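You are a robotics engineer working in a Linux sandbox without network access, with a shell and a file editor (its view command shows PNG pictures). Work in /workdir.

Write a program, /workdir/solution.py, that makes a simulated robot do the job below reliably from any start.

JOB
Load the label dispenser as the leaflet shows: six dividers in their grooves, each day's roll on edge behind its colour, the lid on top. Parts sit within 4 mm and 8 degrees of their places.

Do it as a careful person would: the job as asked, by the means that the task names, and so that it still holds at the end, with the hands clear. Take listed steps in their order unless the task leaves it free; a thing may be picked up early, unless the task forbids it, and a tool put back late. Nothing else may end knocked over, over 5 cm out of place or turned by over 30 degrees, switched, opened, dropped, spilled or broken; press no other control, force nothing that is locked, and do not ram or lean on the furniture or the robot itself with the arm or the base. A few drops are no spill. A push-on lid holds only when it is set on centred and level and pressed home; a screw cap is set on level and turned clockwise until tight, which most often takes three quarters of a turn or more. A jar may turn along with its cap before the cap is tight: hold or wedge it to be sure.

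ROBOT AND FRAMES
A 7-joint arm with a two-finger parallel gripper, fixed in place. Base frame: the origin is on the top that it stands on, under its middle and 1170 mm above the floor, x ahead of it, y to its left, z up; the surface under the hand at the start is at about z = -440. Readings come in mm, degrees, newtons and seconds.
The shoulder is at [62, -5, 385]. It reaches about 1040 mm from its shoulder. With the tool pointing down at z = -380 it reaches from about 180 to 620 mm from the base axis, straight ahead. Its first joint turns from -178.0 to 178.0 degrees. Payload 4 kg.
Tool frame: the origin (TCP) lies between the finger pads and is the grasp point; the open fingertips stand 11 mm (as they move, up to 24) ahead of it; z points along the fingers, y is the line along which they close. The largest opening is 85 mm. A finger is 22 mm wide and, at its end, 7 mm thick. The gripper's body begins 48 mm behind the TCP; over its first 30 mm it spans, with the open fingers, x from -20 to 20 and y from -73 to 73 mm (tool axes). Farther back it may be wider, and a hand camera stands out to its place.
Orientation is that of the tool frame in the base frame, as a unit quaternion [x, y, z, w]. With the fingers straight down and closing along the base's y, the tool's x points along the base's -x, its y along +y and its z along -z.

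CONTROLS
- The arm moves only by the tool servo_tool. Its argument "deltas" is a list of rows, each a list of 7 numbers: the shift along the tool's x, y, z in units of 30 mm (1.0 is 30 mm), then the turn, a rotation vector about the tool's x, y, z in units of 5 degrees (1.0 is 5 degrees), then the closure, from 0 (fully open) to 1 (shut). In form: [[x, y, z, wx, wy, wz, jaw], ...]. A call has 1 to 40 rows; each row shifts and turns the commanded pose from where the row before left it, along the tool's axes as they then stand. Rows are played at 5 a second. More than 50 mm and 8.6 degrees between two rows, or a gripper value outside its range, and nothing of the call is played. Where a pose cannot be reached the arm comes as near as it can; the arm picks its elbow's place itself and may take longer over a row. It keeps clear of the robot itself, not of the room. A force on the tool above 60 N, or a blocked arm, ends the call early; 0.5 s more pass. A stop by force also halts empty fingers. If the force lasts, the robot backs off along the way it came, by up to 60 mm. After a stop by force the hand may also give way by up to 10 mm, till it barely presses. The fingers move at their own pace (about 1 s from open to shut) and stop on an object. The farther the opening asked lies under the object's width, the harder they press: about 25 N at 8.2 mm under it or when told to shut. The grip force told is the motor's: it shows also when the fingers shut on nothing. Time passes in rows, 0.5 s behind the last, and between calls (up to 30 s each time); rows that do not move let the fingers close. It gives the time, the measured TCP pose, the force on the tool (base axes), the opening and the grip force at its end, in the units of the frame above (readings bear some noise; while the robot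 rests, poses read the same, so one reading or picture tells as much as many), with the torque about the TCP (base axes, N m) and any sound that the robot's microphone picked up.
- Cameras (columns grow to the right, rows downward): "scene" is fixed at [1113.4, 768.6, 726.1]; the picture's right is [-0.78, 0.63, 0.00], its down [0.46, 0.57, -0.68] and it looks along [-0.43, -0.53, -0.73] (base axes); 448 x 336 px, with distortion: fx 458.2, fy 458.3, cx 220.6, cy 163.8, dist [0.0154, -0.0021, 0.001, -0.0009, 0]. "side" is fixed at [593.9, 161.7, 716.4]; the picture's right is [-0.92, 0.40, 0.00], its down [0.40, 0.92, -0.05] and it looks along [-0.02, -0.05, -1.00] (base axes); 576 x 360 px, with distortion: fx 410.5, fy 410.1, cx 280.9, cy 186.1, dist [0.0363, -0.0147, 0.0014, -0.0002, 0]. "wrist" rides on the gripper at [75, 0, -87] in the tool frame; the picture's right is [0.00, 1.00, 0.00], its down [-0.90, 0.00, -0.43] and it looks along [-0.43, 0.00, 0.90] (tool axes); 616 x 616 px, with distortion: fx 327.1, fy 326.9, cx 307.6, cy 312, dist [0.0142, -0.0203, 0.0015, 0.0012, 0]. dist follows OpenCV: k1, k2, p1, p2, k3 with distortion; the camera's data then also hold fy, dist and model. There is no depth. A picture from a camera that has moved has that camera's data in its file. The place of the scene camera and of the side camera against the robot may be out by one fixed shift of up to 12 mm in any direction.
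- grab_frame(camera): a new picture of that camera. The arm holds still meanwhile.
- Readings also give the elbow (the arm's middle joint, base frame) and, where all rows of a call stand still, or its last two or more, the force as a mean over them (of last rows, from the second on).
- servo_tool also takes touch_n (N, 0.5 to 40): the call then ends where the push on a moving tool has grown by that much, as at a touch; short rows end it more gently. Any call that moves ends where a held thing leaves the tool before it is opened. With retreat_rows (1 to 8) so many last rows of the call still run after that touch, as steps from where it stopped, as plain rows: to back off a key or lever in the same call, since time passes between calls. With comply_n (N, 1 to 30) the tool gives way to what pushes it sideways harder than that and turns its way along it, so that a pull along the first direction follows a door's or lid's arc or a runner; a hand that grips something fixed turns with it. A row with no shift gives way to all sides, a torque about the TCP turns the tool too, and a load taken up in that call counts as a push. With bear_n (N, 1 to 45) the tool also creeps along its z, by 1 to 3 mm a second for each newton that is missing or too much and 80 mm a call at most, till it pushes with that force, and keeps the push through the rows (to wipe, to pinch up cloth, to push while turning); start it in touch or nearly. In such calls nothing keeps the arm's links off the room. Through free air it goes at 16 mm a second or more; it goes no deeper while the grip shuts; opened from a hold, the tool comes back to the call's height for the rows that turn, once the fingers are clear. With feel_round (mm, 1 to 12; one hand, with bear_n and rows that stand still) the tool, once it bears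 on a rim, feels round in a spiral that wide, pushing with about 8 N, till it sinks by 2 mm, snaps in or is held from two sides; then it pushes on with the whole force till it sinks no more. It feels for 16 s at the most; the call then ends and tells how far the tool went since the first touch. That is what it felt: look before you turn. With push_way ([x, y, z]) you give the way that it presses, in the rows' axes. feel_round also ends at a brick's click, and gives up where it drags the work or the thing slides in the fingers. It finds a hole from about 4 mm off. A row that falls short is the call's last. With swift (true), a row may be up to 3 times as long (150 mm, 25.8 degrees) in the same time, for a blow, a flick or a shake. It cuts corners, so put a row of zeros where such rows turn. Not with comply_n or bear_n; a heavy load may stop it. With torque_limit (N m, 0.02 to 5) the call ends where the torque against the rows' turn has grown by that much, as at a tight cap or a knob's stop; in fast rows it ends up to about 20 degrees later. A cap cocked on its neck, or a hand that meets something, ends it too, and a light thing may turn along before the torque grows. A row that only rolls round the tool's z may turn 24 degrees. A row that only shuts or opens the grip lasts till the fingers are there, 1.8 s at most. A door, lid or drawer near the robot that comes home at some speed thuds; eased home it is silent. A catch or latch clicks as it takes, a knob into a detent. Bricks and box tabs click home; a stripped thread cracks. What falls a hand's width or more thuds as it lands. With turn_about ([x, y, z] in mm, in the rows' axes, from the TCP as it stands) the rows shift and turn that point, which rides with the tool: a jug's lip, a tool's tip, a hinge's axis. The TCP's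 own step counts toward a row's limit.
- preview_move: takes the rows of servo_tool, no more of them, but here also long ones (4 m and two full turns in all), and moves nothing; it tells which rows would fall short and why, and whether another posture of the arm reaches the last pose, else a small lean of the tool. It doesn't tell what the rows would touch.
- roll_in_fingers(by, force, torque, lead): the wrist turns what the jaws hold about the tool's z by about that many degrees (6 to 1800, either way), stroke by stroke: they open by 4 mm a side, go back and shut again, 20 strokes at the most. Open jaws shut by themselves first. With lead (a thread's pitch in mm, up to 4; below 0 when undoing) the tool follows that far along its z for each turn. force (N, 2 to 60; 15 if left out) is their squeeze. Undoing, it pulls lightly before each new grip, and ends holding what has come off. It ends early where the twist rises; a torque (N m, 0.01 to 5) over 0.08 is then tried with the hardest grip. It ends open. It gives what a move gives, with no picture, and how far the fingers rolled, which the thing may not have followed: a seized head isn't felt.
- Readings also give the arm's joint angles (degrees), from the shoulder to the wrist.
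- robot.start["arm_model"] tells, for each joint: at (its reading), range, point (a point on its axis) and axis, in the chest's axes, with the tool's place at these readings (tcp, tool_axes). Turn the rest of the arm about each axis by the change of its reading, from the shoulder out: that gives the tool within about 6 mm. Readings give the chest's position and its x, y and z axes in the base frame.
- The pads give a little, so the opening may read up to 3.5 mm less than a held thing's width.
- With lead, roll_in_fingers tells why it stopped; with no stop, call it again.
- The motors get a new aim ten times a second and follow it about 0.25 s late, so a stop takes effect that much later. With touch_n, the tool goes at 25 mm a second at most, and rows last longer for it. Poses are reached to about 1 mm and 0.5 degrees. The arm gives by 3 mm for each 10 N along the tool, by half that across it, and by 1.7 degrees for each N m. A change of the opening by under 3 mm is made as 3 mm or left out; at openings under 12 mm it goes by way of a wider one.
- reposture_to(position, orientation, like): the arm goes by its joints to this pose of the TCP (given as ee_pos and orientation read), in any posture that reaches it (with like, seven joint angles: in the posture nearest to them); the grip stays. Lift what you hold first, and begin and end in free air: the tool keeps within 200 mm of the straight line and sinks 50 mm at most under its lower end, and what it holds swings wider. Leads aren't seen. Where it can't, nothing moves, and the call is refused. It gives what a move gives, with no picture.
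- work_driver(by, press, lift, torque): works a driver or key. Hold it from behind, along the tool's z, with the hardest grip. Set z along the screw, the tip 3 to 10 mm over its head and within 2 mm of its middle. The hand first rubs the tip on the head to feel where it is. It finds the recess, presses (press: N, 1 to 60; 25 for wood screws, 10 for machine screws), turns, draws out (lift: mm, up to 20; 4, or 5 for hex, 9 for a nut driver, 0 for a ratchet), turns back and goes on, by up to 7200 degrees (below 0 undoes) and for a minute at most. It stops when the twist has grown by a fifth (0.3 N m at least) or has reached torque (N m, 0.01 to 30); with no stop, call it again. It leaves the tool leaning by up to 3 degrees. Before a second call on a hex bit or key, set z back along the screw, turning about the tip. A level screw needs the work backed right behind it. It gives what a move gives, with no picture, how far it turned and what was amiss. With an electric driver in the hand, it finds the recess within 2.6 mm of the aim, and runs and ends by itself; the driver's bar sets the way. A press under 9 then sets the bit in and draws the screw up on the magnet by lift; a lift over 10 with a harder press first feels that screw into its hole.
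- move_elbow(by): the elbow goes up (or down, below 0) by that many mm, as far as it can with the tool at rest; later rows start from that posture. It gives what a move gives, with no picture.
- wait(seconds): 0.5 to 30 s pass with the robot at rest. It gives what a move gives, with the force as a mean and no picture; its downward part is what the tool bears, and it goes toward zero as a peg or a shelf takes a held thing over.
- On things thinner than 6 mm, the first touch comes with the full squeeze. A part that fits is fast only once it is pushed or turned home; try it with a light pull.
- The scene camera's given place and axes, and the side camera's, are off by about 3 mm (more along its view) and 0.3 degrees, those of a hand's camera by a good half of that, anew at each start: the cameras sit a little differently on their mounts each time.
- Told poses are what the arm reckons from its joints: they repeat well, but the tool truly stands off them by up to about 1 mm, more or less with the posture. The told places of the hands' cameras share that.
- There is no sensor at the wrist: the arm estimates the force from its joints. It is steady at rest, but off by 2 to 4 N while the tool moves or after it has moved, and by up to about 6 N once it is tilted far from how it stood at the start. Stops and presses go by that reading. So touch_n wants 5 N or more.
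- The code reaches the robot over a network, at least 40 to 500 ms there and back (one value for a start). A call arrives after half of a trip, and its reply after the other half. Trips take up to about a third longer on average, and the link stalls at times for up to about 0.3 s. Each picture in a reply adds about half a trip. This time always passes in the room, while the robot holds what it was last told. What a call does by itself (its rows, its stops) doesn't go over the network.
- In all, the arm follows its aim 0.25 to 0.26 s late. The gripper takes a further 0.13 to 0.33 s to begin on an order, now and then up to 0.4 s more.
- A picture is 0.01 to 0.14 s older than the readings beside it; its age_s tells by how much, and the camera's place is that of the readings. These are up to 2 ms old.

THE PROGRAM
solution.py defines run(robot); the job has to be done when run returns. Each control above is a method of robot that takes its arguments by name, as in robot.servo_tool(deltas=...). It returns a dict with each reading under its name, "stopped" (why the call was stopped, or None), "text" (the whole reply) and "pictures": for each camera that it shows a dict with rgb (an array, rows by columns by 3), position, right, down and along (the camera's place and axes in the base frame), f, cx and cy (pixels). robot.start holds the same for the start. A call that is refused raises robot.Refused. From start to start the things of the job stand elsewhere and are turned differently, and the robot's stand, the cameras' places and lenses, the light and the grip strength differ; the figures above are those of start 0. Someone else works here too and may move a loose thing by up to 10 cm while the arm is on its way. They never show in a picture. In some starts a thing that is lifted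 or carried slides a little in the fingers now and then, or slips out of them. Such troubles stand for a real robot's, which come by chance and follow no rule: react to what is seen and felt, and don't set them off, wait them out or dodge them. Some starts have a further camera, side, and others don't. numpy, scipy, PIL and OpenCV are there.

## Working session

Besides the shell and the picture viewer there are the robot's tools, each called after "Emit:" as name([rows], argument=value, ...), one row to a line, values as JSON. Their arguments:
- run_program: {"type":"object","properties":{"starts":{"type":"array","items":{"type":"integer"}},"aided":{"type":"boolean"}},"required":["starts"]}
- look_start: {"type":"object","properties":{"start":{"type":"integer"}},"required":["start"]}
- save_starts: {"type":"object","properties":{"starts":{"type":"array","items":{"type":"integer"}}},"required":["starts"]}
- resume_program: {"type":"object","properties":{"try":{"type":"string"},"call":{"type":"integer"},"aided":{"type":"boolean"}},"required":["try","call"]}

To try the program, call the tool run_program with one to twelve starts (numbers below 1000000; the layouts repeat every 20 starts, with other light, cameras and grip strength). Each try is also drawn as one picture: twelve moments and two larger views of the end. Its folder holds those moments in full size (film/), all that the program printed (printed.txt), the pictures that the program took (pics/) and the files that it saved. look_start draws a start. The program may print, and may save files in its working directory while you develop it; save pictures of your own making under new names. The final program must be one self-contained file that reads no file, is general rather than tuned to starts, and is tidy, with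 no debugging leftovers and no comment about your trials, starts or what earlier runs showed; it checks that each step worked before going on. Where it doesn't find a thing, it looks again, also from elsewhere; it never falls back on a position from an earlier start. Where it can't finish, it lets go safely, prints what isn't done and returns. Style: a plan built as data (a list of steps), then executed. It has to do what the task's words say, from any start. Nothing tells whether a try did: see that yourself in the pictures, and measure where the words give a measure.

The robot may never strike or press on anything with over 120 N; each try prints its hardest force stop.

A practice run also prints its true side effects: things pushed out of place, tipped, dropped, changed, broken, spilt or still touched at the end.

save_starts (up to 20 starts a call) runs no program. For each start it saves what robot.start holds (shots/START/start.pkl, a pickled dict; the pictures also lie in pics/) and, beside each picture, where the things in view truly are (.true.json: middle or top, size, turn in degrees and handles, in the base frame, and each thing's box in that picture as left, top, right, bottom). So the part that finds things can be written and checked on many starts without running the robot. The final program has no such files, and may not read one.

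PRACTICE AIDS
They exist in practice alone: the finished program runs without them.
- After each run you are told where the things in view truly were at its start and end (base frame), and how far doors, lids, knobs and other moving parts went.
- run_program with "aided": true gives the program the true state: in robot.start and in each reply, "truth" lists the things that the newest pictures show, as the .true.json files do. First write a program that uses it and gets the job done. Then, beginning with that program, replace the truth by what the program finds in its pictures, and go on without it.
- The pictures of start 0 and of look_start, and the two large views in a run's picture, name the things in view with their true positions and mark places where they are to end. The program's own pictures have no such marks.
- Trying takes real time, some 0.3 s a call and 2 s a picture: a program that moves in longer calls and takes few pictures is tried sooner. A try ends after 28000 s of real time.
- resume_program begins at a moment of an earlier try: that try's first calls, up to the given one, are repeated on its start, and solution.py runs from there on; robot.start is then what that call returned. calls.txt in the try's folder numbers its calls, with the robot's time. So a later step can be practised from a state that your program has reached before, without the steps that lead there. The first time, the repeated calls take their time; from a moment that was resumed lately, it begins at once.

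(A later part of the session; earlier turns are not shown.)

Emit:
run_program(starts=[100,101,103,104,105,106,107,108,110,111,113,114])

```text
start 100: the program ran to its end; ended at 849 s after 374 calls; force stops 0; side effects: none; picture: runs/028_start100/film.png
truly, at the start (base frame, mm): label dispenser middle [612.0, 56.0, -405.0], turned 75.0 degrees; divider middle [450.0, 219.0, -404.0], turned 82.0 degrees; divider middle [455.0, 252.0, -404.0], turned 82.0 degrees; divider middle [459.0, 284.0, -404.0], turned 82.0 degrees; divider middle [464.0, 317.0, -404.0], turned 82.0 degrees; divider middle [468.0, 350.0, -404.0], turned 82.0 degrees; divider middle [473.0, 382.0, -404.0], turned 82.0 degrees; monday label roll middle [540.0, -125.0, -406.0], turned 5.0 degrees; tuesday label roll middle [549.0, -237.0, -406.0], turned 5.0 degrees; wednesday label roll middle [455.0, -161.0, -406.0], turned 5.0 degrees; thursday label roll middle [635.0, -202.0, -406.0], turned 5.0 degrees; friday label roll middle [545.0, -181.0, -406.0], turned 5.0 degrees; saturday label roll middle [459.0, -216.0, -406.0], turned 5.0 degrees; sunday label roll middle [630.0, -146.0, -406.0], turned 5.0 degrees; dispenser lid middle [462.0, 58.0, -422.0], turned 89.0 degrees
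truly, at the end (base frame, mm): label dispenser middle [610.0, 57.0, -405.0], turned 76.0 degrees; divider middle [590.0, -20.0, -405.0], turned 75.0 degrees; divider middle [597.0, 11.0, -405.0], turned 75.0 degrees; divider middle [606.0, 42.0, -405.0], turned 75.0 degrees; divider middle [614.0, 73.0, -405.0], turned 75.0 degrees; divider middle [622.0, 104.0, -405.0], turned 75.0 degrees; divider middle [629.0, 135.0, -405.0], turned 75.0 degrees; monday label roll middle [585.0, -36.0, -407.0], turned -15.0 degrees; tuesday label roll middle [594.0, -4.0, -408.0], turned -15.0 degrees; wednesday label roll middle [602.0, 27.0, -408.0], turned -15.0 degrees; thursday label roll middle [609.0, 57.0, -407.0], turned -15.0 degrees; friday label roll middle [618.0, 89.0, -407.0], turned -15.0 degrees; saturday label roll middle [626.0, 118.0, -407.0], turned 165.0 degrees; sunday label roll middle [634.0, 150.0, -407.0], turned 165.0 degrees; dispenser lid middle [609.0, 57.0, -362.0], turned 75.0 degrees; divider holder middle [462.0, 306.0, -431.0], turned 82.0 degrees
The dispenser is loaded and its lid is on.

start 101: the program ran to its end; ended at 675 s after 356 calls; force stops 0; side effects: none; picture: runs/028_start101/film.png
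truly, at the start (base frame, mm): label dispenser middle [327.0, -36.0, 35.0], turned -141.0 degrees; divider middle [186.0, -219.0, 36.0], turned -168.0 degrees; divider middle [154.0, -226.0, 36.0], turned -168.0 degrees; divider middle [122.0, -233.0, 36.0], turned -168.0 degrees; divider middle [89.0, -240.0, 36.0], turned -168.0 degrees; divider middle [57.0, -247.0, 36.0], turned -168.0 degrees; divider middle [25.0, -254.0, 36.0], turned -168.0 degrees; monday label roll middle [494.0, 50.0, 34.0], turned 137.0 degrees; tuesday label roll middle [570.0, 132.0, 34.0], turned 137.0 degrees; wednesday label roll middle [578.0, 11.0, 34.0], turned 137.0 degrees; thursday label roll middle [486.0, 171.0, 34.0], turned 137.0 degrees; friday label roll middle [532.0, 91.0, 34.0], turned 137.0 degrees; saturday label roll middle [615.0, 52.0, 34.0], turned 137.0 degrees; sunday label roll middle [448.0, 130.0, 34.0], turned 137.0 degrees; dispenser lid middle [396.0, -144.0, 18.0], turned -135.0 degrees; leaflet middle [543.0, -252.0, 133.0], turned -135.0 degrees
truly, at the end (base frame, mm): label dispenser middle [327.0, -37.0, 35.0], turned -141.0 degrees; divider middle [389.0, 13.0, 35.0], turned -141.0 degrees; divider middle [364.0, -7.0, 35.0], turned -141.0 degrees; divider middle [339.0, -27.0, 35.0], turned -141.0 degrees; divider middle [315.0, -48.0, 35.0], turned -140.0 degrees; divider middle [290.0, -68.0, 35.0], turned -140.0 degrees; divider middle [265.0, -88.0, 35.0], turned -141.0 degrees; monday label roll middle [401.0, 23.0, 33.0], turned -51.0 degrees; tuesday label roll middle [377.0, 3.0, 33.0], turned 129.0 degrees; wednesday label roll middle [352.0, -17.0, 33.0], turned -51.0 degrees; thursday label roll middle [327.0, -37.0, 33.0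], turned -51.0 degrees; friday label roll middle [303.0, -57.0, 33.0], turned 129.0 degrees; saturday label roll middle [278.0, -78.0, 33.0], turned 129.0 degrees; sunday label roll middle [254.0, -98.0, 32.0], turned 130.0 degrees; dispenser lid middle [328.0, -38.0, 78.0], turned -141.0 degrees; leaflet middle [543.0, -252.0, 133.0], turned -135.0 degrees
The dispenser is loaded and its lid is on.

start 103: the program ran to its end; ended at 686 s after 370 calls; force stops 0; side effects: none; picture: runs/028_start103/film.png
truly, at the start (base frame, mm): label dispenser middle [599.0, 49.0, -405.0], turned 109.0 degrees; divider middle [533.0, 225.0, -404.0], turned 115.0 degrees; divider middle [518.0, 255.0, -404.0], turned 115.0 degrees; divider middle [504.0, 285.0, -404.0], turned 115.0 degrees; divider middle [490.0, 314.0, -404.0], turned 115.0 degrees; divider middle [476.0, 344.0, -404.0], turned 115.0 degrees; divider middle [462.0, 374.0, -404.0], turned 115.0 degrees; monday label roll middle [559.0, -134.0, -406.0], turned -1.0 degrees; tuesday label roll middle [557.0, -246.0, -406.0], turned -1.0 degrees; wednesday label roll middle [470.0, -161.0, -406.0], turned -1.0 degrees; thursday label roll middle [645.0, -219.0, -406.0], turned -1.0 degrees; friday label roll middle [558.0, -190.0, -406.0], turned -1.0 degrees; saturday label roll middle [469.0, -217.0, -406.0], turned -1.0 degrees; sunday label roll middle [646.0, -163.0, -406.0], turned -1.0 degrees; dispenser lid middle [461.0, 60.0, -422.0], turned 90.0 degrees
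truly, at the end (base frame, mm): label dispenser middle [599.0, 49.0, -405.0], turned 109.0 degrees; divider middle [626.0, -27.0, -405.0], turned 110.0 degrees; divider middle [616.0, 4.0, -405.0], turned 110.0 degrees; divider middle [604.0, 33.0, -405.0], turned 109.0 degrees; divider middle [593.0, 63.0, -405.0], turned 109.0 degrees; divider middle [583.0, 94.0, -405.0], turned 109.0 degrees; divider middle [572.0, 124.0, -405.0], turned 109.0 degrees; monday label roll middle [631.0, -42.0, -407.0], turned 19.0 degrees; tuesday label roll middle [621.0, -12.0, -408.0], turned -161.0 degrees; wednesday label roll middle [609.0, 19.0, -407.0], turned 19.0 degrees; thursday label roll middle [599.0, 48.0, -407.0], turned -161.0 degrees; friday label roll middle [589.0, 78.0, -407.0], turned 19.0 degrees; saturday label roll middle [578.0, 108.0, -407.0], turned 19.0 degrees; sunday label roll middle [567.0, 139.0, -407.0], turned -161.0 degrees; dispenser lid middle [600.0, 48.0, -362.0], turned 109.0 degrees; leaflet middle [296.0, 80.0, -307.0], turned 91.0 degrees
The dispenser is loaded and its lid is on.

start 104: the program ran to its end; ended at 961 s after 492 calls; force stops 0; side effects: none; picture: runs/028_start104/film.png
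truly, at the start (base frame, mm): label dispenser middle [629.0, 52.0, -405.0], turned 96.0 degrees; divider middle [524.0, 240.0, -404.0], turned 90.0 degrees; divider middle [524.0, 273.0, -404.0], turned 90.0 degrees; divider middle [525.0, 306.0, -404.0], turned 90.0 degrees; divider middle [525.0, 339.0, -404.0], turned 90.0 degrees; divider middle [525.0, 372.0, -404.0], turned 90.0 degrees; divider middle [525.0, 405.0, -404.0], turned 90.0 degrees; monday label roll middle [540.0, -124.0, -406.0], turned -7.0 degrees; tuesday label roll middle [525.0, -235.0, -406.0], turned -7.0 degrees; wednesday label roll middle [449.0, -140.0, -406.0], turned -7.0 degrees; thursday label roll middle [616.0, -218.0, -406.0], turned -7.0 degrees; friday label roll middle [532.0, -179.0, -406.0], turned -7.0 degrees; saturday label roll middle [441.0, -196.0, -406.0], turned -7.0 degrees; sunday label roll middle [623.0, -163.0, -406.0], turned -7.0 degrees; dispenser lid middle [496.0, 90.0, -422.0], turned 90.0 degrees
truly, at the end (base frame, mm): label dispenser middle [626.0, 54.0, -405.0], turned 96.0 degrees; divider middle [636.0, -25.0, -405.0], turned 96.0 degrees; divider middle [632.0, 7.0, -405.0], turned 96.0 degrees; divider middle [627.0, 38.0, -405.0], turned 96.0 degrees; divider middle [625.0, 70.0, -405.0], turned 96.0 degrees; divider middle [621.0, 102.0, -405.0], turned 96.0 degrees; divider middle [617.0, 134.0, -405.0], turned 96.0 degrees; monday label roll middle [637.0, -41.0, -407.0], turned 6.0 degrees; tuesday label roll middle [633.0, -9.0, -407.0], turned 6.0 degrees; wednesday label roll middle [630.0, 23.0, -407.0], turned 6.0 degrees; thursday label roll middle [626.0, 54.0, -407.0], turned 6.0 degrees; friday label roll middle [622.0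, 86.0, -408.0], turned 6.0 degrees; saturday label roll middle [619.0, 119.0, -407.0], turned 6.0 degrees; sunday label roll middle [615.0, 152.0, -407.0], turned 6.0 degrees; dispenser lid middle [627.0, 55.0, -362.0], turned 96.0 degrees; divider holder middle [525.0, 330.0, -431.0], turned 89.0 degrees
Trying to stand divider 1 in its groove: the arm stopped: stopped in row 5: the held thing left the tool; the commanded pose is now the measured one
Trying to stand divider 4 in its groove: the arm stopped: stopped in row 5: the held thing left the tool; the commanded pose is now the measured one
The dispenser is loaded and its lid is on.

start 105: the program ran to its end; ended at 749 s after 381 calls; force stops 0; side effects: none; picture: runs/028_start105/film.png
truly, at the start (base frame, mm): label dispenser middle [597.0, 56.0, -405.0], turned 94.0 degrees; divider middle [517.0, 240.0, -404.0], turned 74.0 degrees; divider middle [525.0, 271.0, -404.0], turned 74.0 degrees; divider middle [534.0, 303.0, -404.0], turned 74.0 degrees; divider middle [543.0, 335.0, -404.0], turned 74.0 degrees; divider middle [552.0, 367.0, -404.0], turned 74.0 degrees; divider middle [561.0, 399.0, -404.0], turned 74.0 degrees; monday label roll middle [547.0, -125.0, -406.0], turned -3.0 degrees; tuesday label roll middle [541.0, -236.0, -406.0], turned -3.0 degrees; wednesday label roll middle [458.0, -148.0, -406.0], turned -3.0 degrees; thursday label roll middle [631.0, -213.0, -406.0], turned -3.0 degrees; friday label roll middle [544.0, -180.0, -406.0], turned -3.0 degrees; saturday label roll middle [455.0, -204.0, -406.0], turned -3.0 degrees; sunday label roll middle [634.0, -157.0, -406.0], turned -3.0 degrees; dispenser lid middle [477.0, 52.0, -422.0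], turned 91.0 degrees
truly, at the end (base frame, mm): label dispenser middle [597.0, 56.0, -405.0], turned 94.0 degrees; divider middle [603.0, -23.0, -405.0], turned 94.0 degrees; divider middle [600.0, 9.0, -405.0], turned 94.0 degrees; divider middle [598.0, 41.0, -405.0], turned 94.0 degrees; divider middle [596.0, 73.0, -405.0], turned 94.0 degrees; divider middle [593.0, 105.0, -405.0], turned 94.0 degrees; divider middle [591.0, 136.0, -405.0], turned 94.0 degrees; monday label roll middle [604.0, -39.0, -407.0], turned 4.0 degrees; tuesday label roll middle [601.0, -7.0, -407.0], turned 4.0 degrees; wednesday label roll middle [599.0, 25.0, -408.0], turned 4.0 degrees; thursday label roll middle [597.0, 56.0, -407.0], turned -176.0 degrees; friday label roll middle [594.0, 89.0, -407.0], turned 4.0 degrees; saturday label roll middle [592.0, 121.0, -408.0], turned 4.0 degrees; sunday label roll middle [590.0, 151.0, -407.0], turned -176.0 degrees; dispenser lid middle [597.0, 57.0, -362.0], turned 94.0 degrees; leaflet middle [298.0, 94.0, -307.0], turned 90.0 degrees
The dispenser is loaded and its lid is on.

start 106: the program ran to its end; ended at 745 s after 395 calls; force stops 0; side effects: none; picture: runs/028_start106/film.png
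truly, at the start (base frame, mm): label dispenser middle [609.0, 66.0, -405.0], turned 92.0 degrees; divider middle [499.0, 262.0, -404.0], turned 75.0 degrees; divider middle [508.0, 294.0, -404.0], turned 75.0 degrees; divider middle [516.0, 326.0, -404.0], turned 75.0 degrees; divider middle [525.0, 358.0, -404.0], turned 75.0 degrees; divider middle [534.0, 389.0, -404.0], turned 75.0 degrees; divider middle [543.0, 421.0, -404.0], turned 75.0 degrees; monday label roll middle [560.0, -104.0, -406.0], turned 2.0 degrees; tuesday label roll middle [565.0, -215.0, -406.0], turned 2.0 degrees; wednesday label roll middle [474.0, -135.0, -406.0], turned 2.0 degrees; thursday label roll middle [652.0, -184.0, -406.0], turned 2.0 degrees; friday label roll middle [563.0, -160.0, -406.0], turned 2.0 degrees; saturday label roll middle [476.0, -191.0, -406.0], turned 2.0 degrees; sunday label roll middle [649.0, -128.0, -406.0], turned 2.0 degrees; dispenser lid middle [468.0, 84.0, -422.0], turned 91.0 degrees
truly, at the end (base frame, mm): label dispenser middle [608.0, 67.0, -405.0], turned 92.0 degrees; divider middle [612.0, -13.0, -405.0], turned 92.0 degrees; divider middle [611.0, 19.0, -405.0], turned 92.0 degrees; divider middle [609.0, 51.0, -405.0], turned 92.0 degrees; divider middle [607.0, 83.0, -405.0], turned 92.0 degrees; divider middle [606.0, 115.0, -405.0], turned 92.0 degrees; divider middle [605.0, 147.0, -405.0], turned 92.0 degrees; monday label roll middle [613.0, -29.0, -407.0], turned 3.0 degrees; tuesday label roll middle [611.0, 3.0, -407.0], turned 2.0 degrees; wednesday label roll middle [610.0, 35.0, -407.0], turned 3.0 degrees; thursday label roll middle [608.0, 67.0, -407.0], turned 2.0 degrees; friday label roll middle [607.0, 98.0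, -407.0], turned 2.0 degrees; saturday label roll middle [606.0, 131.0, -407.0], turned -178.0 degrees; sunday label roll middle [605.0, 161.0, -408.0], turned -178.0 degrees; dispenser lid middle [609.0, 68.0, -362.0], turned 92.0 degrees; leaflet middle [297.0, 118.0, -307.0], turned 90.0 degrees
The dispenser is loaded and its lid is on.

start 107: the program ran to its end; ended at 735 s after 370 calls; force stops 0; side effects: none; picture: runs/028_start107/film.png
truly, at the start (base frame, mm): label dispenser middle [260.0, -195.0, 35.0], turned -87.0 degrees; divider middle [252.0, -393.0, 36.0], turned -107.0 degrees; divider middle [242.0, -424.0, 36.0], turned -107.0 degrees; divider middle [232.0, -456.0, 36.0], turned -107.0 degrees; divider middle [223.0, -487.0, 36.0], turned -107.0 degrees; divider middle [213.0, -519.0, 36.0], turned -107.0 degrees; divider middle [203.0, -551.0, 36.0], turned -107.0 degrees; monday label roll middle [298.0, -9.0, 34.0], turned 177.0 degrees; tuesday label roll middle [303.0, 103.0, 34.0], turned 177.0 degrees; wednesday label roll middle [387.0, 15.0, 34.0], turned 177.0 degrees; thursday label roll middle [214.0, 79.0, 34.0], turned 177.0 degrees; friday label roll middle [300.0, 47.0, 34.0], turned 177.0 degrees; saturday label roll middle [390.0, 71.0, 34.0], turned 177.0 degrees; sunday label roll middle [211.0, 23.0, 34.0], turned 177.0 degrees; dispenser lid middle [389.0, -210.0, 18.0], turned -90.0 degrees; divider holder middle [227.0, -472.0, 9.0], turned -107.0 degrees
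truly, at the end (base frame, mm): label dispenser middle [260.0, -195.0, 35.0], turned -87.0 degrees; divider middle [256.0, -115.0, 35.0], turned -87.0 degrees; divider middle [258.0, -147.0, 35.0], turned -87.0 degrees; divider middle [260.0, -179.0, 35.0], turned -87.0 degrees; divider middle [262.0, -211.0, 35.0], turned -87.0 degrees; divider middle [264.0, -243.0, 35.0], turned -87.0 degrees; divider middle [266.0, -275.0, 35.0], turned -87.0 degrees; monday label roll middle [255.0, -100.0, 33.0], turned 3.0 degrees; tuesday label roll middle [257.0, -131.0, 33.0], turned 3.0 degrees; wednesday label roll middle [258.0, -164.0, 32.0], turned 3.0 degrees; thursday label roll middle [260.0, -195.0, 33.0], turned 3.0 degrees; friday label roll middle [262.0, -227.0, 32.0], turned 3.0 degrees; saturday label roll middle [264.0, -260.0, 32.0], turned 3.0 degrees; sunday label roll middle [266.0, -291.0, 33.0], turned 3.0 degrees; dispenser lid middle [261.0, -195.0, 78.0], turned -87.0 degrees; leaflet middle [562.0, -225.0, 133.0], turned -92.0 degrees
The dispenser is loaded and its lid is on.

start 108: the program ran to its end; ended at 889 s after 379 calls; force stops 0; side effects: none; picture: runs/028_start108/film.png
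truly, at the start (base frame, mm): label dispenser middle [625.0, 67.0, -405.0], turned 100.0 degrees; divider middle [533.0, 243.0, -404.0], turned 81.0 degrees; divider middle [539.0, 275.0, -404.0], turned 81.0 degrees; divider middle [544.0, 308.0, -404.0], turned 81.0 degrees; divider middle [549.0, 341.0, -404.0], turned 81.0 degrees; divider middle [555.0, 373.0, -404.0], turned 81.0 degrees; divider middle [560.0, 406.0, -404.0], turned 81.0 degrees; monday label roll middle [555.0, -126.0, -406.0], turned 9.0 degrees; tuesday label roll middle [572.0, -237.0, -406.0], turned 9.0 degrees; wednesday label roll middle [472.0, -167.0, -406.0], turned 9.0 degrees; thursday label roll middle [654.0, -196.0, -406.0], turned 9.0 degrees; friday label roll middle [563.0, -182.0, -406.0], turned 9.0 degrees; saturday label roll middle [480.0, -222.0, -406.0], turned 9.0 degrees; sunday label roll middle [646.0, -141.0, -406.0], turned 9.0 degrees; dispenser lid middle [474.0, 67.0, -422.0], turned 85.0 degrees
truly, at the end (base frame, mm): label dispenser middle [621.0, 66.0, -405.0], turned 101.0 degrees; divider middle [637.0, -12.0, -405.0], turned 101.0 degrees; divider middle [630.0, 19.0, -405.0], turned 101.0 degrees; divider middle [624.0, 51.0, -405.0], turned 102.0 degrees; divider middle [617.0, 82.0, -405.0], turned 101.0 degrees; divider middle [611.0, 113.0, -405.0], turned 101.0 degrees; divider middle [604.0, 145.0, -405.0], turned 101.0 degrees; monday label roll middle [639.0, -27.0, -408.0], turned -169.0 degrees; tuesday label roll middle [633.0, 4.0, -408.0], turned -169.0 degrees; wednesday label roll middle [626.0, 36.0, -407.0], turned -169.0 degrees; thursday label roll middle [621.0, 66.0, -408.0], turned -169.0 degrees; friday label roll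 middle [614.0, 99.0, -407.0], turned -169.0 degrees; saturday label roll middle [608.0, 130.0, -407.0], turned 11.0 degrees; sunday label roll middle [602.0, 159.0, -407.0], turned 11.0 degrees; dispenser lid middle [620.0, 67.0, -362.0], turned 101.0 degrees; divider holder middle [546.0, 329.0, -431.0], turned 81.0 degrees
The dispenser is loaded and its lid is on.

start 110: the program ran to its end; ended at 735 s after 374 calls; force stops 0; side effects: none; picture: runs/028_start110/film.png
truly, at the start (base frame, mm): label dispenser middle [227.0, -226.0, 35.0], turned -87.0 degrees; divider middle [168.0, -399.0, 36.0], turned -76.0 degrees; divider middle [175.0, -431.0, 36.0], turned -76.0 degrees; divider middle [183.0, -463.0, 36.0], turned -76.0 degrees; divider middle [191.0, -495.0, 36.0], turned -76.0 degrees; divider middle [199.0, -527.0, 36.0], turned -76.0 degrees; divider middle [207.0, -559.0, 36.0], turned -76.0 degrees; monday label roll middle [320.0, -54.0, 34.0], turned 180.0 degrees; tuesday label roll middle [320.0, 58.0, 34.0], turned 180.0 degrees; wednesday label roll middle [408.0, -26.0, 34.0], turned 180.0 degrees; thursday label roll middle [232.0, 30.0, 34.0], turned 180.0 degrees; friday label roll middle [320.0, 2.0, 34.0], turned 180.0 degrees; saturday label roll middle [408.0, 30.0, 34.0], turned 180.0 degrees; sunday label roll middle [232.0, -26.0, 34.0], turned 180.0 degrees; dispenser lid middle [357.0, -314.0, 18.0], turned -81.0 degrees; divider holder middle [187.0, -479.0, 9.0], turned -76.0 degrees
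truly, at the end (base frame, mm): label dispenser middle [229.0, -226.0, 35.0], turned -87.0 degrees; divider middle [225.0, -146.0, 35.0], turned -87.0 degrees; divider middle [227.0, -178.0, 35.0], turned -87.0 degrees; divider middle [229.0, -210.0, 35.0], turned -87.0 degrees; divider middle [230.0, -242.0, 35.0], turned -87.0 degrees; divider middle [232.0, -274.0, 35.0], turned -87.0 degrees; divider middle [234.0, -306.0, 35.0], turned -87.0 degrees; monday label roll middle [224.0, -131.0, 32.0], turned 3.0 degrees; tuesday label roll middle [226.0, -162.0, 32.0], turned 3.0 degrees; wednesday label roll middle [228.0, -195.0, 33.0], turned -177.0 degrees; thursday label roll middle [229.0, -226.0, 32.0], turned 3.0 degrees; friday label roll middle [232.0, -258.0, 33.0], turned -177.0 degrees; saturday label roll middle [233.0, -290.0, 32.0], turned -177.0 degrees; sunday label roll middle [235.0, -322.0, 33.0], turned -177.0 degrees; dispenser lid middle [230.0, -226.0, 78.0], turned -87.0 degrees; divider holder middle [188.0, -481.0, 9.0], turned -76.0 degrees
The dispenser is loaded and its lid is on.

start 111: the program ran to its end; ended at 721 s after 384 calls; force stops 0; side effects: none; picture: runs/028_start111/film.png
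truly, at the start (base frame, mm): label dispenser middle [253.0, -215.0, 35.0], turned -96.0 degrees; divider middle [154.0, -363.0, 36.0], turned -87.0 degrees; divider middle [156.0, -396.0, 36.0], turned -87.0 degrees; divider middle [158.0, -429.0, 36.0], turned -87.0 degrees; divider middle [159.0, -462.0, 36.0], turned -87.0 degrees; divider middle [161.0, -495.0, 36.0], turned -87.0 degrees; divider middle [163.0, -528.0, 36.0], turned -87.0 degrees; monday label roll middle [307.0, -29.0, 34.0], turned 179.0 degrees; tuesday label roll middle [309.0, 83.0, 34.0], turned 179.0 degrees; wednesday label roll middle [396.0, -2.0, 34.0], turned 179.0 degrees; thursday label roll middle [221.0, 56.0, 34.0], turned 179.0 degrees; friday label roll middle [308.0, 27.0, 34.0], turned 179.0 degrees; saturday label roll middle [397.0, 54.0, 34.0], turned 179.0 degrees; sunday label roll middle [220.0, 0.0, 34.0], turned 179.0 degrees; dispenser lid middle [395.0, -289.0, 18.0], turned -88.0 degrees; leaflet middle [558.0, -210.0, 133.0], turned -90.0 degrees
truly, at the end (base frame, mm): label dispenser middle [254.0, -216.0, 35.0], turned -96.0 degrees; divider middle [263.0, -136.0, 35.0], turned -96.0 degrees; divider middle [259.0, -168.0, 35.0], turned -96.0 degrees; divider middle [256.0, -200.0, 35.0], turned -96.0 degrees; divider middle [253.0, -232.0, 35.0], turned -95.0 degrees; divider middle [249.0, -263.0, 35.0], turned -96.0 degrees; divider middle [247.0, -295.0, 35.0], turned -95.0 degrees; monday label roll middle [263.0, -120.0, 33.0], turned 174.0 degrees; tuesday label roll middle [261.0, -151.0, 33.0], turned -5.0 degrees; wednesday label roll middle [258.0, -183.0, 33.0], turned 174.0 degrees; thursday label roll middle [254.0, -216.0, 33.0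], turned -6.0 degrees; friday label roll middle [251.0, -247.0, 33.0], turned 174.0 degrees; saturday label roll middle [248.0, -279.0, 33.0], turned -5.0 degrees; sunday label roll middle [245.0, -311.0, 32.0], turned -6.0 degrees; dispenser lid middle [255.0, -216.0, 78.0], turned -96.0 degrees; divider holder middle [159.0, -447.0, 9.0], turned -87.0 degrees
The dispenser is loaded and its lid is on.

start 113: the program ran to its end; ended at 730 s after 379 calls; force stops 0; side effects: none; picture: runs/028_start113/film.png
truly, at the start (base frame, mm): label dispenser middle [619.0, 55.0, -405.0], turned 91.0 degrees; divider middle [539.0, 219.0, -404.0], turned 88.0 degrees; divider middle [541.0, 252.0, -404.0], turned 88.0 degrees; divider middle [542.0, 285.0, -404.0], turned 88.0 degrees; divider middle [543.0, 318.0, -404.0], turned 88.0 degrees; divider middle [545.0, 351.0, -404.0], turned 88.0 degrees; divider middle [546.0, 384.0, -404.0], turned 88.0 degrees; monday label roll middle [587.0, -101.0, -406.0], turned 0.0 degrees; tuesday label roll middle [587.0, -213.0, -406.0], turned 0.0 degrees; wednesday label roll middle [499.0, -128.0, -406.0], turned 0.0 degrees; thursday label roll middle [675.0, -186.0, -406.0], turned 0.0 degrees; friday label roll middle [587.0, -157.0, -406.0], turned 0.0 degrees; saturday label roll middle [499.0, -184.0, -406.0], turned 0.0 degrees; sunday label roll middle [675.0, -130.0, -406.0], turned 0.0 degrees; dispenser lid middle [466.0, 69.0, -422.0], turned 88.0 degrees
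truly, at the end (base frame, mm): label dispenser middle [618.0, 55.0, -405.0], turned 91.0 degrees; divider middle [619.0, -24.0, -405.0], turned 91.0 degrees; divider middle [619.0, 8.0, -405.0], turned 91.0 degrees; divider middle [618.0, 39.0, -405.0], turned 91.0 degrees; divider middle [617.0, 71.0, -405.0], turned 91.0 degrees; divider middle [618.0, 104.0, -405.0], turned 91.0 degrees; divider middle [618.0, 136.0, -405.0], turned 91.0 degrees; monday label roll middle [619.0, -41.0, -407.0], turned 1.0 degrees; tuesday label roll middle [619.0, -9.0, -407.0], turned 1.0 degrees; wednesday label roll middle [618.0, 24.0, -407.0], turned 1.0 degrees; thursday label roll middle [618.0, 55.0, -407.0], turned -179.0 degrees; friday label roll middle [617.0, 87.0, -407.0], turned 1.0 degrees; saturday label roll middle [617.0, 119.0, -408.0], turned 1.0 degrees; sunday label roll middle [617.0, 152.0, -408.0], turned -179.0 degrees; dispenser lid middle [619.0, 56.0, -362.0], turned 91.0 degrees; divider holder middle [543.0, 305.0, -431.0], turned 87.0 degrees
Trying to put the lid on: the lid has been moved
The dispenser is loaded and its lid is on.

start 114: the program ran to its end; ended at 1265 s after 713 calls; force stops 0; side effects: none; picture: runs/028_start114/film.png
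truly, at the start (base frame, mm): label dispenser middle [585.0, 74.0, -405.0], turned 94.0 degrees; divider middle [483.0, 258.0, -404.0], turned 70.0 degrees; divider middle [494.0, 289.0, -404.0], turned 70.0 degrees; divider middle [505.0, 320.0, -404.0], turned 70.0 degrees; divider middle [516.0, 351.0, -404.0], turned 70.0 degrees; divider middle [528.0, 382.0, -404.0], turned 70.0 degrees; divider middle [539.0, 413.0, -404.0], turned 70.0 degrees; monday label roll middle [554.0, -116.0, -406.0], turned 3.0 degrees; tuesday label roll middle [560.0, -228.0, -406.0], turned 3.0 degrees; wednesday label roll middle [467.0, -149.0, -406.0], turned 3.0 degrees; thursday label roll middle [646.0, -195.0, -406.0], turned 3.0 degrees; friday label roll middle [557.0, -172.0, -406.0], turned 3.0 degrees; saturday label roll middle [470.0, -205.0, -406.0], turned 3.0 degrees; sunday label roll middle [643.0, -139.0, -406.0], turned 3.0 degrees; dispenser lid middle [466.0, 63.0, -422.0], turned 87.0 degrees
truly, at the end (base frame, mm): label dispenser middle [581.0, 77.0, -405.0], turned 93.0 degrees; divider middle [586.0, -3.0, -405.0], turned 93.0 degrees; divider middle [584.0, 29.0, -405.0], turned 93.0 degrees; divider middle [583.0, 61.0, -405.0], turned 93.0 degrees; divider middle [581.0, 93.0, -405.0], turned 93.0 degrees; divider middle [578.0, 125.0, -405.0], turned 93.0 degrees; divider middle [577.0, 157.0, -405.0], turned 93.0 degrees; monday label roll middle [586.0, -19.0, -408.0], turned 3.0 degrees; tuesday label roll middle [585.0, 13.0, -407.0], turned 3.0 degrees; wednesday label roll middle [583.0, 45.0, -407.0], turned 3.0 degrees; thursday label roll middle [581.0, 78.0, -408.0], turned -177.0 degrees; friday label roll middle [580.0,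 109.0, -407.0], turned 3.0 degrees; saturday label roll middle [578.0, 140.0, -408.0], turned 3.0 degrees; sunday label roll middle [576.0, 173.0, -407.0], turned -177.0 degrees; dispenser lid middle [582.0, 78.0, -362.0], turned 93.0 degrees; leaflet middle [292.0, 72.0, -307.0], turned 90.0 degrees
Trying to stand the Thursday roll in its bay: the fingers met something above the Thursday roll
Trying to put the lid on: the lid does not go in
The dispenser is loaded and its lid is on.
```

```bash
cd /workdir && cmp solution.py old/final_1.py && echo same && wc -l solution.py && ls runs | tail -15 && cat runs/028_start114/printed.txt | tail -40 && ls runs/028_start114 && ls runs/028_start114/pics | tail -40
```

```text
same
2035 solution.py
027_start115
027_start116
027_start117
028_start100
028_start101
028_start103
028_start104
028_start105
028_start106
028_start107
028_start108
028_start110
028_start111
028_start113
028_start114
Trying to stand the Thursday roll in its bay: the fingers met something above the Thursday roll
Trying to put the lid on: the lid does not go in
The dispenser is loaded and its lid is on.
calls.txt
film
film.png
pics
printed.txt
solution.py
675_wrist.json
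675_wrist.png
680_wrist.json
680_wrist.png
685_wrist.json
685_wrist.png
690_wrist.json
690_wrist.png
695_wrist.json
695_wrist.png
700_wrist.json
700_wrist.png
706_wrist.json
706_wrist.png
711_wrist.json
711_wrist.png
716_wrist.json
716_wrist.png
721_wrist.json
721_wrist.png
726_wrist.json
726_wrist.png
731_wrist.json
731_wrist.png
736_wrist.json
736_wrist.png
741_wrist.json
741_wrist.png
746_wrist.json
746_wrist.png
751_wrist.json
751_wrist.png
757_wrist.json
757_wrist.png
762_wrist.json
762_wrist.png
767_wrist.json
767_wrist.png
773_wrist.json
773_wrist.png
```

```bash
cd /workdir && grep -n -i -E "open\(|pickle|np\.load|imread|imwrite|truth|start [0-9]|trial|debug|TODO" solution.py | head -20; sed -n 1,80p solution.py
```

```text
434:            trials = np.vstack([best, best[random.integers(len(best), size=2500)]
436:            columns = np.rint((trials @ slope.T - self.offsets[0]) / STEP).astype(int) + 1
438:            total -= 0.004 * ((trials / (spread + 1e-9)) ** 2).sum(1)
439:            best = trials[np.argsort(-total)[:keep]]
"""Loads the day label dispenser: six dividers, seven rolls, the lid.

Lengths are in mm and angles in degrees. A pose is a 4 x 4 matrix. Every part is found by
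matching a model of its edges to the pictures, and is looked at again before it is taken,
while it is held, and after it has been let go.
"""
import contextlib
import copy
import functools
import itertools
from dataclasses import dataclass, field, replace

import cv2
import numpy as np
from scipy.ndimage import binary_opening, distance_transform_edt, maximum_filter
from scipy.optimize import linear_sum_assignment
from scipy.spatial.distance import cdist
from scipy.spatial.transform import Rotation

X, Y, Z = np.eye(3)

# The dispenser. Its x runs from Monday to Sunday, its y from the colour strip to the back.
PITCH, FLOOR, RIM, END_TOP = 32.0, 5.0, 22.6, 70.0
DIVIDER_WIDTH, DIVIDER_HEIGHT = 75.0, 60.0
ROLL_RADIUS, ROLL_WIDTH, CORE_RADIUS = 27.5, 25.0, 19.0
LID_SKIRT, LID_TOP, HANDLE_TOP = 10.0, 13.5, 36.0
PLATE = 6.0
DAY_COLOURS = {
    "Monday": (50, 115, 210), "Tuesday": (240, 215, 30), "Wednesday": (230, 55, 50),
    "Thursday": (150, 85, 45), "Friday": (65, 180, 85), "Saturday": (245, 145, 45),
    "Sunday": (45, 40, 40),
}
DAYS = list(DAY_COLOURS)


class Trouble(Exception):
    """A step went wrong in a way that another attempt may put right."""


# ---------------------------------------------------------------------------- poses

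def unit(vector):
    return vector / np.linalg.norm(vector, axis=-1, keepdims=True)


def wrap(angle, period=360.0):
    return (angle + period / 2) % period - period / 2


def bearing(vector):
    return np.degrees(np.arctan2(vector[..., 1], vector[..., 0]))


def off_axis(point):
    """How far a point is from the axis of the robot's base."""
    return np.hypot(point[..., 0], point[..., 1])


def level(yaw):
    return np.stack([np.cos(np.radians(yaw)), np.sin(np.radians(yaw)), np.zeros_like(yaw)], -1)


def pose_of(position=(0, 0, 0), turn=(0, 0, 0)):
    """A pose from a position and a rotation vector or matrix."""
    pose = np.eye(4)
    turn = np.asarray(turn, float)
    pose[:3, :3] = turn if turn.ndim == 2 else Rotation.from_rotvec(turn, degrees=True).as_matrix()
    pose[:3, 3] = position
    return pose


def turn_of(pose):
    return Rotation.from_matrix(pose[:3, :3]).as_rotvec(degrees=True)


def inverse(pose):
    return pose_of(-pose[:3, :3].T @ pose[:3, 3], pose[:3, :3].T)


def apply(pose, points):
```

```bash
cd /workdir && cat runs/028_start114/calls.txt | cut -c1-200 | sed -n '560,715p'
```

```text
560 1040.3 s servo_tool
561 1040.4 s grab_frame
562 1041.3 s servo_tool
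563 1044.3 s servo_tool
564 1045.3 s servo_tool
565 1045.4 s grab_frame
566 1046.5 s servo_tool
567 1051.0 s servo_tool
568 1052.0 s servo_tool
569 1052.1 s grab_frame
570 1053.2 s servo_tool
571 1056.2 s servo_tool
572 1057.2 s servo_tool
573 1057.3 s grab_frame
574 1062.3 s servo_tool
575 1065.3 s servo_tool
576 1067.2 s servo_tool
577 1067.3 s grab_frame
578 1068.2 s servo_tool
579 1070.2 s servo_tool
580 1071.4 s servo_tool
581 1071.5 s grab_frame
582 1072.4 s servo_tool
583 1074.6 s servo_tool
584 1076.8 s servo_tool
585 1076.9 s grab_frame
586 1079.2 s servo_tool
587 1081.4 s servo_tool
588 1082.4 s servo_tool
589 1082.5 s grab_frame
590 1109.4 s servo_tool
591 1113.6 s reposture_to
592 1115.6 s servo_tool
593 1118.6 s servo_tool
594 1121.4 s servo_tool
595 1123.0 s servo_tool
596 1124.8 s servo_tool
597 1127.9 s servo_tool
598 1128.0 s grab_frame
599 1133.1 s servo_tool
600 1134.1 s servo_tool
601 1134.2 s grab_frame
602 1135.3 s servo_tool
603 1137.2 s servo_tool
604 1138.8 s servo_tool
605 1139.9 s servo_tool
606 1140.0 s grab_frame
607 1141.2 s servo_tool
608 1142.9 s servo_tool
609 1144.5 s servo_tool
610 1145.6 s servo_tool
611 1145.7 s grab_frame
612 1146.8 s servo_tool
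613 1148.8 s servo_tool
614 1150.4 s servo_tool
615 1151.4 s servo_tool
616 1151.5 s grab_frame
617 1152.7 s servo_tool
618 1154.6 s servo_tool
619 1156.2 s servo_tool
620 1157.2 s servo_tool
621 1157.3 s grab_frame
622 1158.5 s servo_tool
623 1160.3 s servo_tool
624 1161.9 s servo_tool
625 1162.9 s servo_tool
626 1163.0 s grab_frame
627 1164.2 s servo_tool
628 1165.9 s servo_tool
629 1167.5 s servo_tool
630 1168.6 s servo_tool
631 1168.7 s grab_frame
632 1169.8 s servo_tool
633 1171.7 s servo_tool
634 1173.3 s servo_tool
635 1174.3 s servo_tool
636 1174.5 s grab_frame
637 1175.6 s servo_tool
638 1177.7 s servo_tool
639 1179.3 s servo_tool
640 1180.3 s servo_tool
641 1180.4 s grab_frame
642 1181.5 s servo_tool
643 1183.2 s servo_tool
644 1184.8 s servo_tool
645 1185.8 s servo_tool
646 1185.9 s grab_frame
647 1187.1 s servo_tool
648 1189.2 s servo_tool
649 1190.8 s servo_tool
650 1191.8 s servo_tool
651 1191.9 s grab_frame
652 1193.0 s servo_tool
653 1194.8 s servo_tool
654 1196.4 s servo_tool
655 1197.4 s servo_tool
656 1197.5 s grab_frame
657 1198.7 s servo_tool
658 1200.7 s servo_tool
659 1202.4 s servo_tool
660 1203.4 s servo_tool
661 1203.5 s grab_frame
662 1204.6 s servo_tool
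663 1206.7 s servo_tool
664 1208.3 s servo_tool
665 1209.3 s servo_tool
666 1209.4 s grab_frame
667 1210.5 s servo_tool
668 1212.5 s servo_tool
669 1214.1 s servo_tool
670 1215.1 s servo_tool
671 1215.2 s grab_frame
672 1216.3 s servo_tool
673 1218.4 s servo_tool
674 1220.0 s servo_tool
675 1221.0 s servo_tool
676 1221.1 s grab_frame
677 1222.2 s servo_tool
678 1224.1 s servo_tool
679 1225.7 s servo_tool
680 1226.7 s servo_tool
681 1226.8 s grab_frame
682 1228.0 s servo_tool
683 1229.9 s servo_tool
684 1231.5 s servo_tool
685 1232.5 s servo_tool
686 1232.6 s grab_frame
687 1233.7 s servo_tool
688 1235.7 s servo_tool
689 1237.3 s servo_tool
690 1238.3 s servo_tool
691 1238.4 s grab_frame
692 1239.5 s servo_tool
693 1241.2 s servo_tool
694 1242.8 s servo_tool
695 1243.8 s servo_tool
696 1243.9 s grab_frame
697 1245.0 s servo_tool
698 1247.0 s servo_tool
699 1248.6 s servo_tool
700 1249.7 s servo_tool
701 1249.8 s grab_frame
702 1250.9 s servo_tool
703 1252.7 s servo_tool
704 1254.3 s servo_tool
705 1255.3 s servo_tool
706 1255.4 s grab_frame
707 1256.5 s servo_tool
708 1258.7 s servo_tool
709 1260.3 s servo_tool
710 1262.3 s servo_tool
711 1265.0 s servo_tool
712 1265.1 s grab_frame
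```

View /workdir/runs/028_start114/film.png

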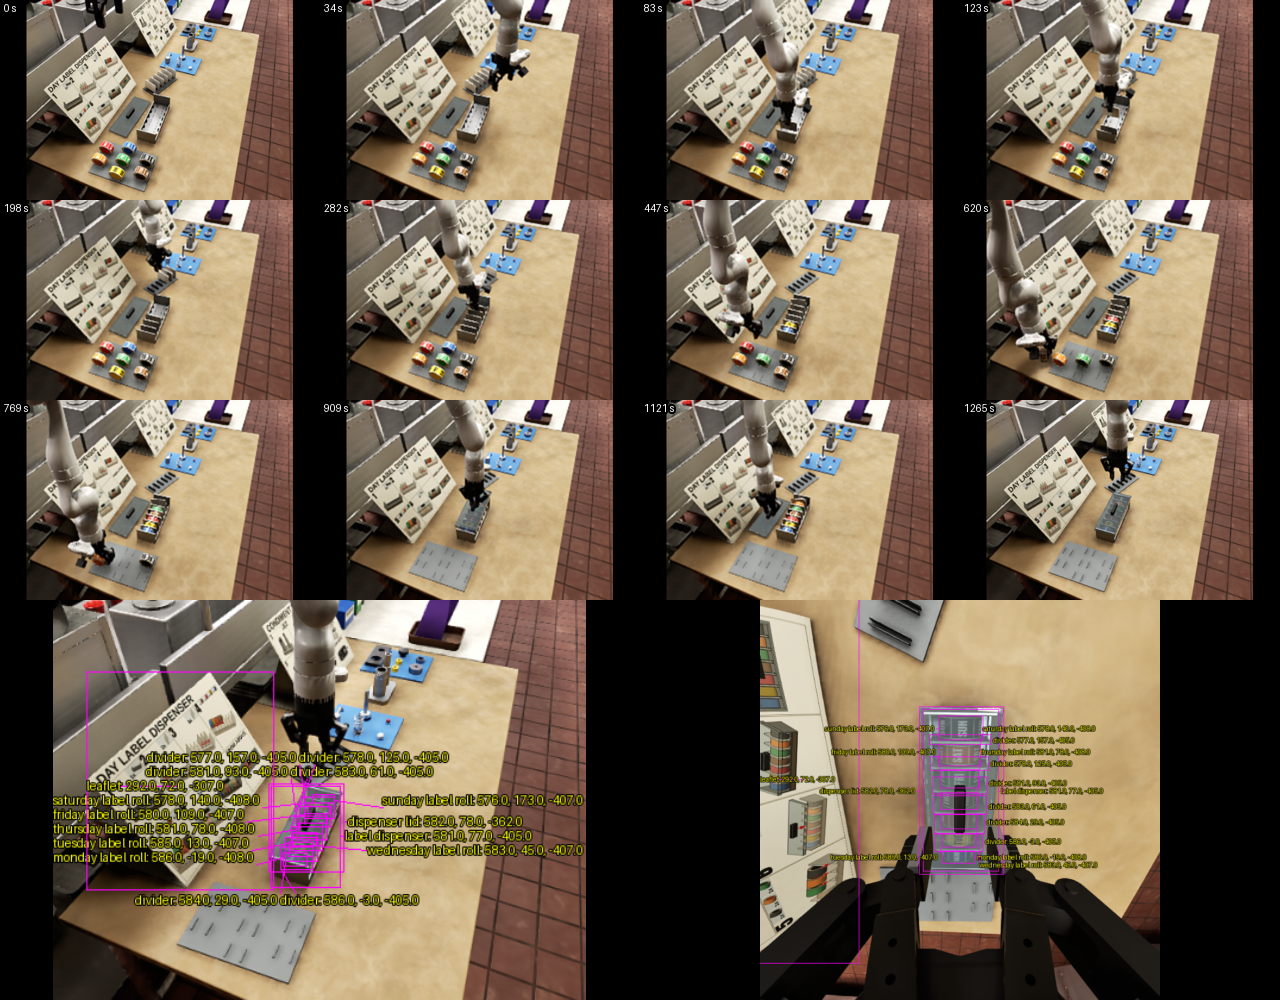

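```bash
cd /workdir && for d in runs/028_*; do echo "== $d"; cat $d/printed.txt; cmp $d/solution.py solution.py; done
```

```text
== runs/028_start100
The dispenser is loaded and its lid is on.
== runs/028_start101
The dispenser is loaded and its lid is on.
== runs/028_start103
The dispenser is loaded and its lid is on.
== runs/028_start104
Trying to stand divider 1 in its groove: the arm stopped: stopped in row 5: the held thing left the tool; the commanded pose is now the measured one
Trying to stand divider 4 in its groove: the arm stopped: stopped in row 5: the held thing left the tool; the commanded pose is now the measured one
The dispenser is loaded and its lid is on.
== runs/028_start105
The dispenser is loaded and its lid is on.
== runs/028_start106
The dispenser is loaded and its lid is on.
== runs/028_start107
The dispenser is loaded and its lid is on.
== runs/028_start108
The dispenser is loaded and its lid is on.
== runs/028_start110
The dispenser is loaded and its lid is on.
== runs/028_start111
The dispenser is loaded and its lid is on.
== runs/028_start113
Trying to put the lid on: the lid has been moved
The dispenser is loaded and its lid is on.
== runs/028_start114
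Trying to stand the Thursday roll in its bay: the fingers met something above the Thursday roll
Trying to put the lid on: the lid does not go in
The dispenser is loaded and its lid is on.
```

```bash
cd /workdir && grep -n "def put_lid\|def lid\|does not go in\|def lower\|def hop\|def seat\|def set_in" solution.py; ls runs/028_start114/pics | grep png | tr '\n' ' ' | cut -c1-4000; sed -n '425,560p' runs/028_start114/calls.txt | tr '\n' ';'
```

```text
201:def lid_shape():
1430:def lid_grips():
1827:    def set_in(self, place):
1857:        raise Trouble(f"the {part.name} does not go in")
1974:        def lower():
000_scene.png 000_side.png 000_wrist.png 001_scene.png 007_wrist.png 013_wrist.png 019_wrist.png 024_wrist.png 029_wrist.png 034_wrist.png 039_wrist.png 042_wrist.png 054_wrist.png 058_wrist.png 065_wrist.png 072_wrist.png 074_wrist.png 086_wrist.png 089_wrist.png 097_wrist.png 103_wrist.png 105_wrist.png 116_wrist.png 119_wrist.png 126_wrist.png 133_wrist.png 136_wrist.png 147_wrist.png 151_wrist.png 158_wrist.png 164_wrist.png 167_wrist.png 178_wrist.png 181_wrist.png 188_wrist.png 195_wrist.png 197_wrist.png 208_wrist.png 211_wrist.png 217_wrist.png 223_wrist.png 229_wrist.png 231_wrist.png 237_wrist.png 241_wrist.png 247_wrist.png 252_wrist.png 254_wrist.png 262_wrist.png 266_wrist.png 272_wrist.png 276_wrist.png 279_wrist.png 287_wrist.png 290_wrist.png 297_wrist.png 302_wrist.png 304_wrist.png 314_wrist.png 318_wrist.png 323_wrist.png 327_wrist.png 331_wrist.png 333_wrist.png 338_wrist.png 342_wrist.png 355_wrist.png 364_wrist.png 368_wrist.png 372_wrist.png 374_wrist.png 386_wrist.png 389_wrist.png 396_wrist.png 401_wrist.png 403_wrist.png 412_wrist.png 415_wrist.png 421_wrist.png 426_wrist.png 428_wrist.png 438_wrist.png 441_wrist.png 447_wrist.png 452_wrist.png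 455_wrist.png 465_wrist.png 468_wrist.png 474_wrist.png 480_wrist.png 482_wrist.png 488_wrist.png 491_wrist.png 496_wrist.png 501_wrist.png 506_wrist.png 512_wrist.png 517_wrist.png 522_wrist.png 527_wrist.png 532_wrist.png 537_wrist.png 542_wrist.png 547_wrist.png 552_wrist.png 558_wrist.png 563_wrist.png 568_wrist.png 573_wrist.png 578_wrist.png 583_wrist.png 588_wrist.png 593_wrist.png 598_wrist.png 604_wrist.png 618_wrist.png 622_wrist.png 626_wrist.png 630_wrist.png 635_wrist.png 639_wrist.png 643_wrist.png 647_wrist.png 657_wrist.png 660_wrist.png 665_wrist.png 670_wrist.png 675_wrist.png 680_wrist.png 685_wrist.png 690_wrist.png 695_wrist.png 700_wrist.png 706_wrist.png 711_wrist.png 716_wrist.png 721_wrist.png 726_wrist.png 731_wrist.png 736_wrist.png 741_wrist.png 746_wrist.png 751_wrist.png 757_wrist.png 762_wrist.png 767_wrist.png 773_wrist.png 
425 866.1 s servo_tool;426 866.2 s grab_frame;427 868.5 s servo_tool;428 868.6 s grab_frame;429 870.2 s servo_tool;430 873.0 s servo_tool;431 874.7 s servo_tool;432 876.5 s servo_tool;433 879.5 s servo_tool;434 879.6 s grab_frame;435 884.9 s servo_tool;436 885.9 s servo_tool;437 886.0 s grab_frame;438 887.1 s servo_tool;439 889.0 s servo_tool;440 890.6 s servo_tool;441 891.7 s servo_tool;442 891.8 s grab_frame;443 892.9 s servo_tool;444 894.8 s servo_tool;445 896.4 s servo_tool;446 897.6 s servo_tool;447 897.7 s grab_frame;448 898.8 s servo_tool;449 900.6 s servo_tool;450 902.2 s servo_tool;451 903.3 s servo_tool;452 903.4 s grab_frame;453 904.5 s servo_tool;454 906.6 s servo_tool;455 908.2 s servo_tool;456 909.3 s servo_tool;457 909.4 s grab_frame;458 910.5 s servo_tool;459 912.2 s servo_tool;460 913.9 s servo_tool;461 914.9 s servo_tool;462 915.0 s grab_frame;463 916.1 s servo_tool;464 917.9 s servo_tool;465 919.5 s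 servo_tool;466 920.5 s servo_tool;467 920.6 s grab_frame;468 921.7 s servo_tool;469 923.5 s servo_tool;470 925.1 s servo_tool;471 926.1 s servo_tool;472 926.2 s grab_frame;473 927.3 s servo_tool;474 929.3 s servo_tool;475 931.0 s servo_tool;476 932.0 s servo_tool;477 932.1 s grab_frame;478 933.2 s servo_tool;479 935.0 s servo_tool;480 936.6 s servo_tool;481 937.6 s servo_tool;482 937.7 s grab_frame;483 938.8 s servo_tool;484 940.7 s servo_tool;485 942.3 s servo_tool;486 943.5 s servo_tool;487 943.6 s grab_frame;488 944.7 s servo_tool;489 946.6 s servo_tool;490 948.2 s servo_tool;491 949.2 s servo_tool;492 949.3 s grab_frame;493 950.4 s servo_tool;494 952.3 s servo_tool;495 953.9 s servo_tool;496 954.9 s servo_tool;497 955.0 s grab_frame;498 956.1 s servo_tool;499 957.8 s servo_tool;500 959.4 s servo_tool;501 960.4 s servo_tool;502 960.5 s grab_frame;503 961.7 s servo_tool;504 963.8 s servo_tool;505 965.4 s servo_tool;506 966.5 s servo_tool;507 966.5 s grab_frame;508 967.7 s servo_tool;509 969.4 s servo_tool;510 971.0 s servo_tool;511 972.0 s servo_tool;512 972.1 s grab_frame;513 973.2 s servo_tool;514 975.4 s servo_tool;515 977.0 s servo_tool;516 978.2 s servo_tool;517 978.3 s grab_frame;518 979.4 s servo_tool;519 981.1 s servo_tool;520 982.7 s servo_tool;521 983.7 s servo_tool;522 983.8 s grab_frame;523 984.9 s servo_tool;524 986.8 s servo_tool;525 988.4 s servo_tool;526 989.4 s servo_tool;527 989.6 s grab_frame;528 990.7 s servo_tool;529 992.4 s servo_tool;530 994.0 s servo_tool;531 995.0 s servo_tool;532 995.1 s grab_frame;533 996.2 s servo_tool;534 998.2 s servo_tool;535 999.9 s servo_tool;536 1000.9 s servo_tool;537 1001.0 s grab_frame;538 1002.1 s servo_tool;539 1003.8 s servo_tool;540 1005.5 s servo_tool;541 1006.5 s servo_tool;542 1006.6 s grab_frame;543 1007.7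 s servo_tool;544 1009.5 s servo_tool;545 1011.3 s servo_tool;546 1012.3 s servo_tool;547 1012.4 s grab_frame;548 1013.5 s servo_tool;549 1015.5 s servo_tool;550 1017.1 s servo_tool;551 1020.1 s servo_tool;552 1022.0 s servo_tool;553 1024.7 s servo_tool;554 1027.0 s servo_tool;555 1029.3 s servo_tool;556 1031.3 s servo_tool;557 1034.1 s servo_tool;558 1037.3 s reposture_to;559 1039.3 s servo_tool;560 1040.3 s servo_tool;
```

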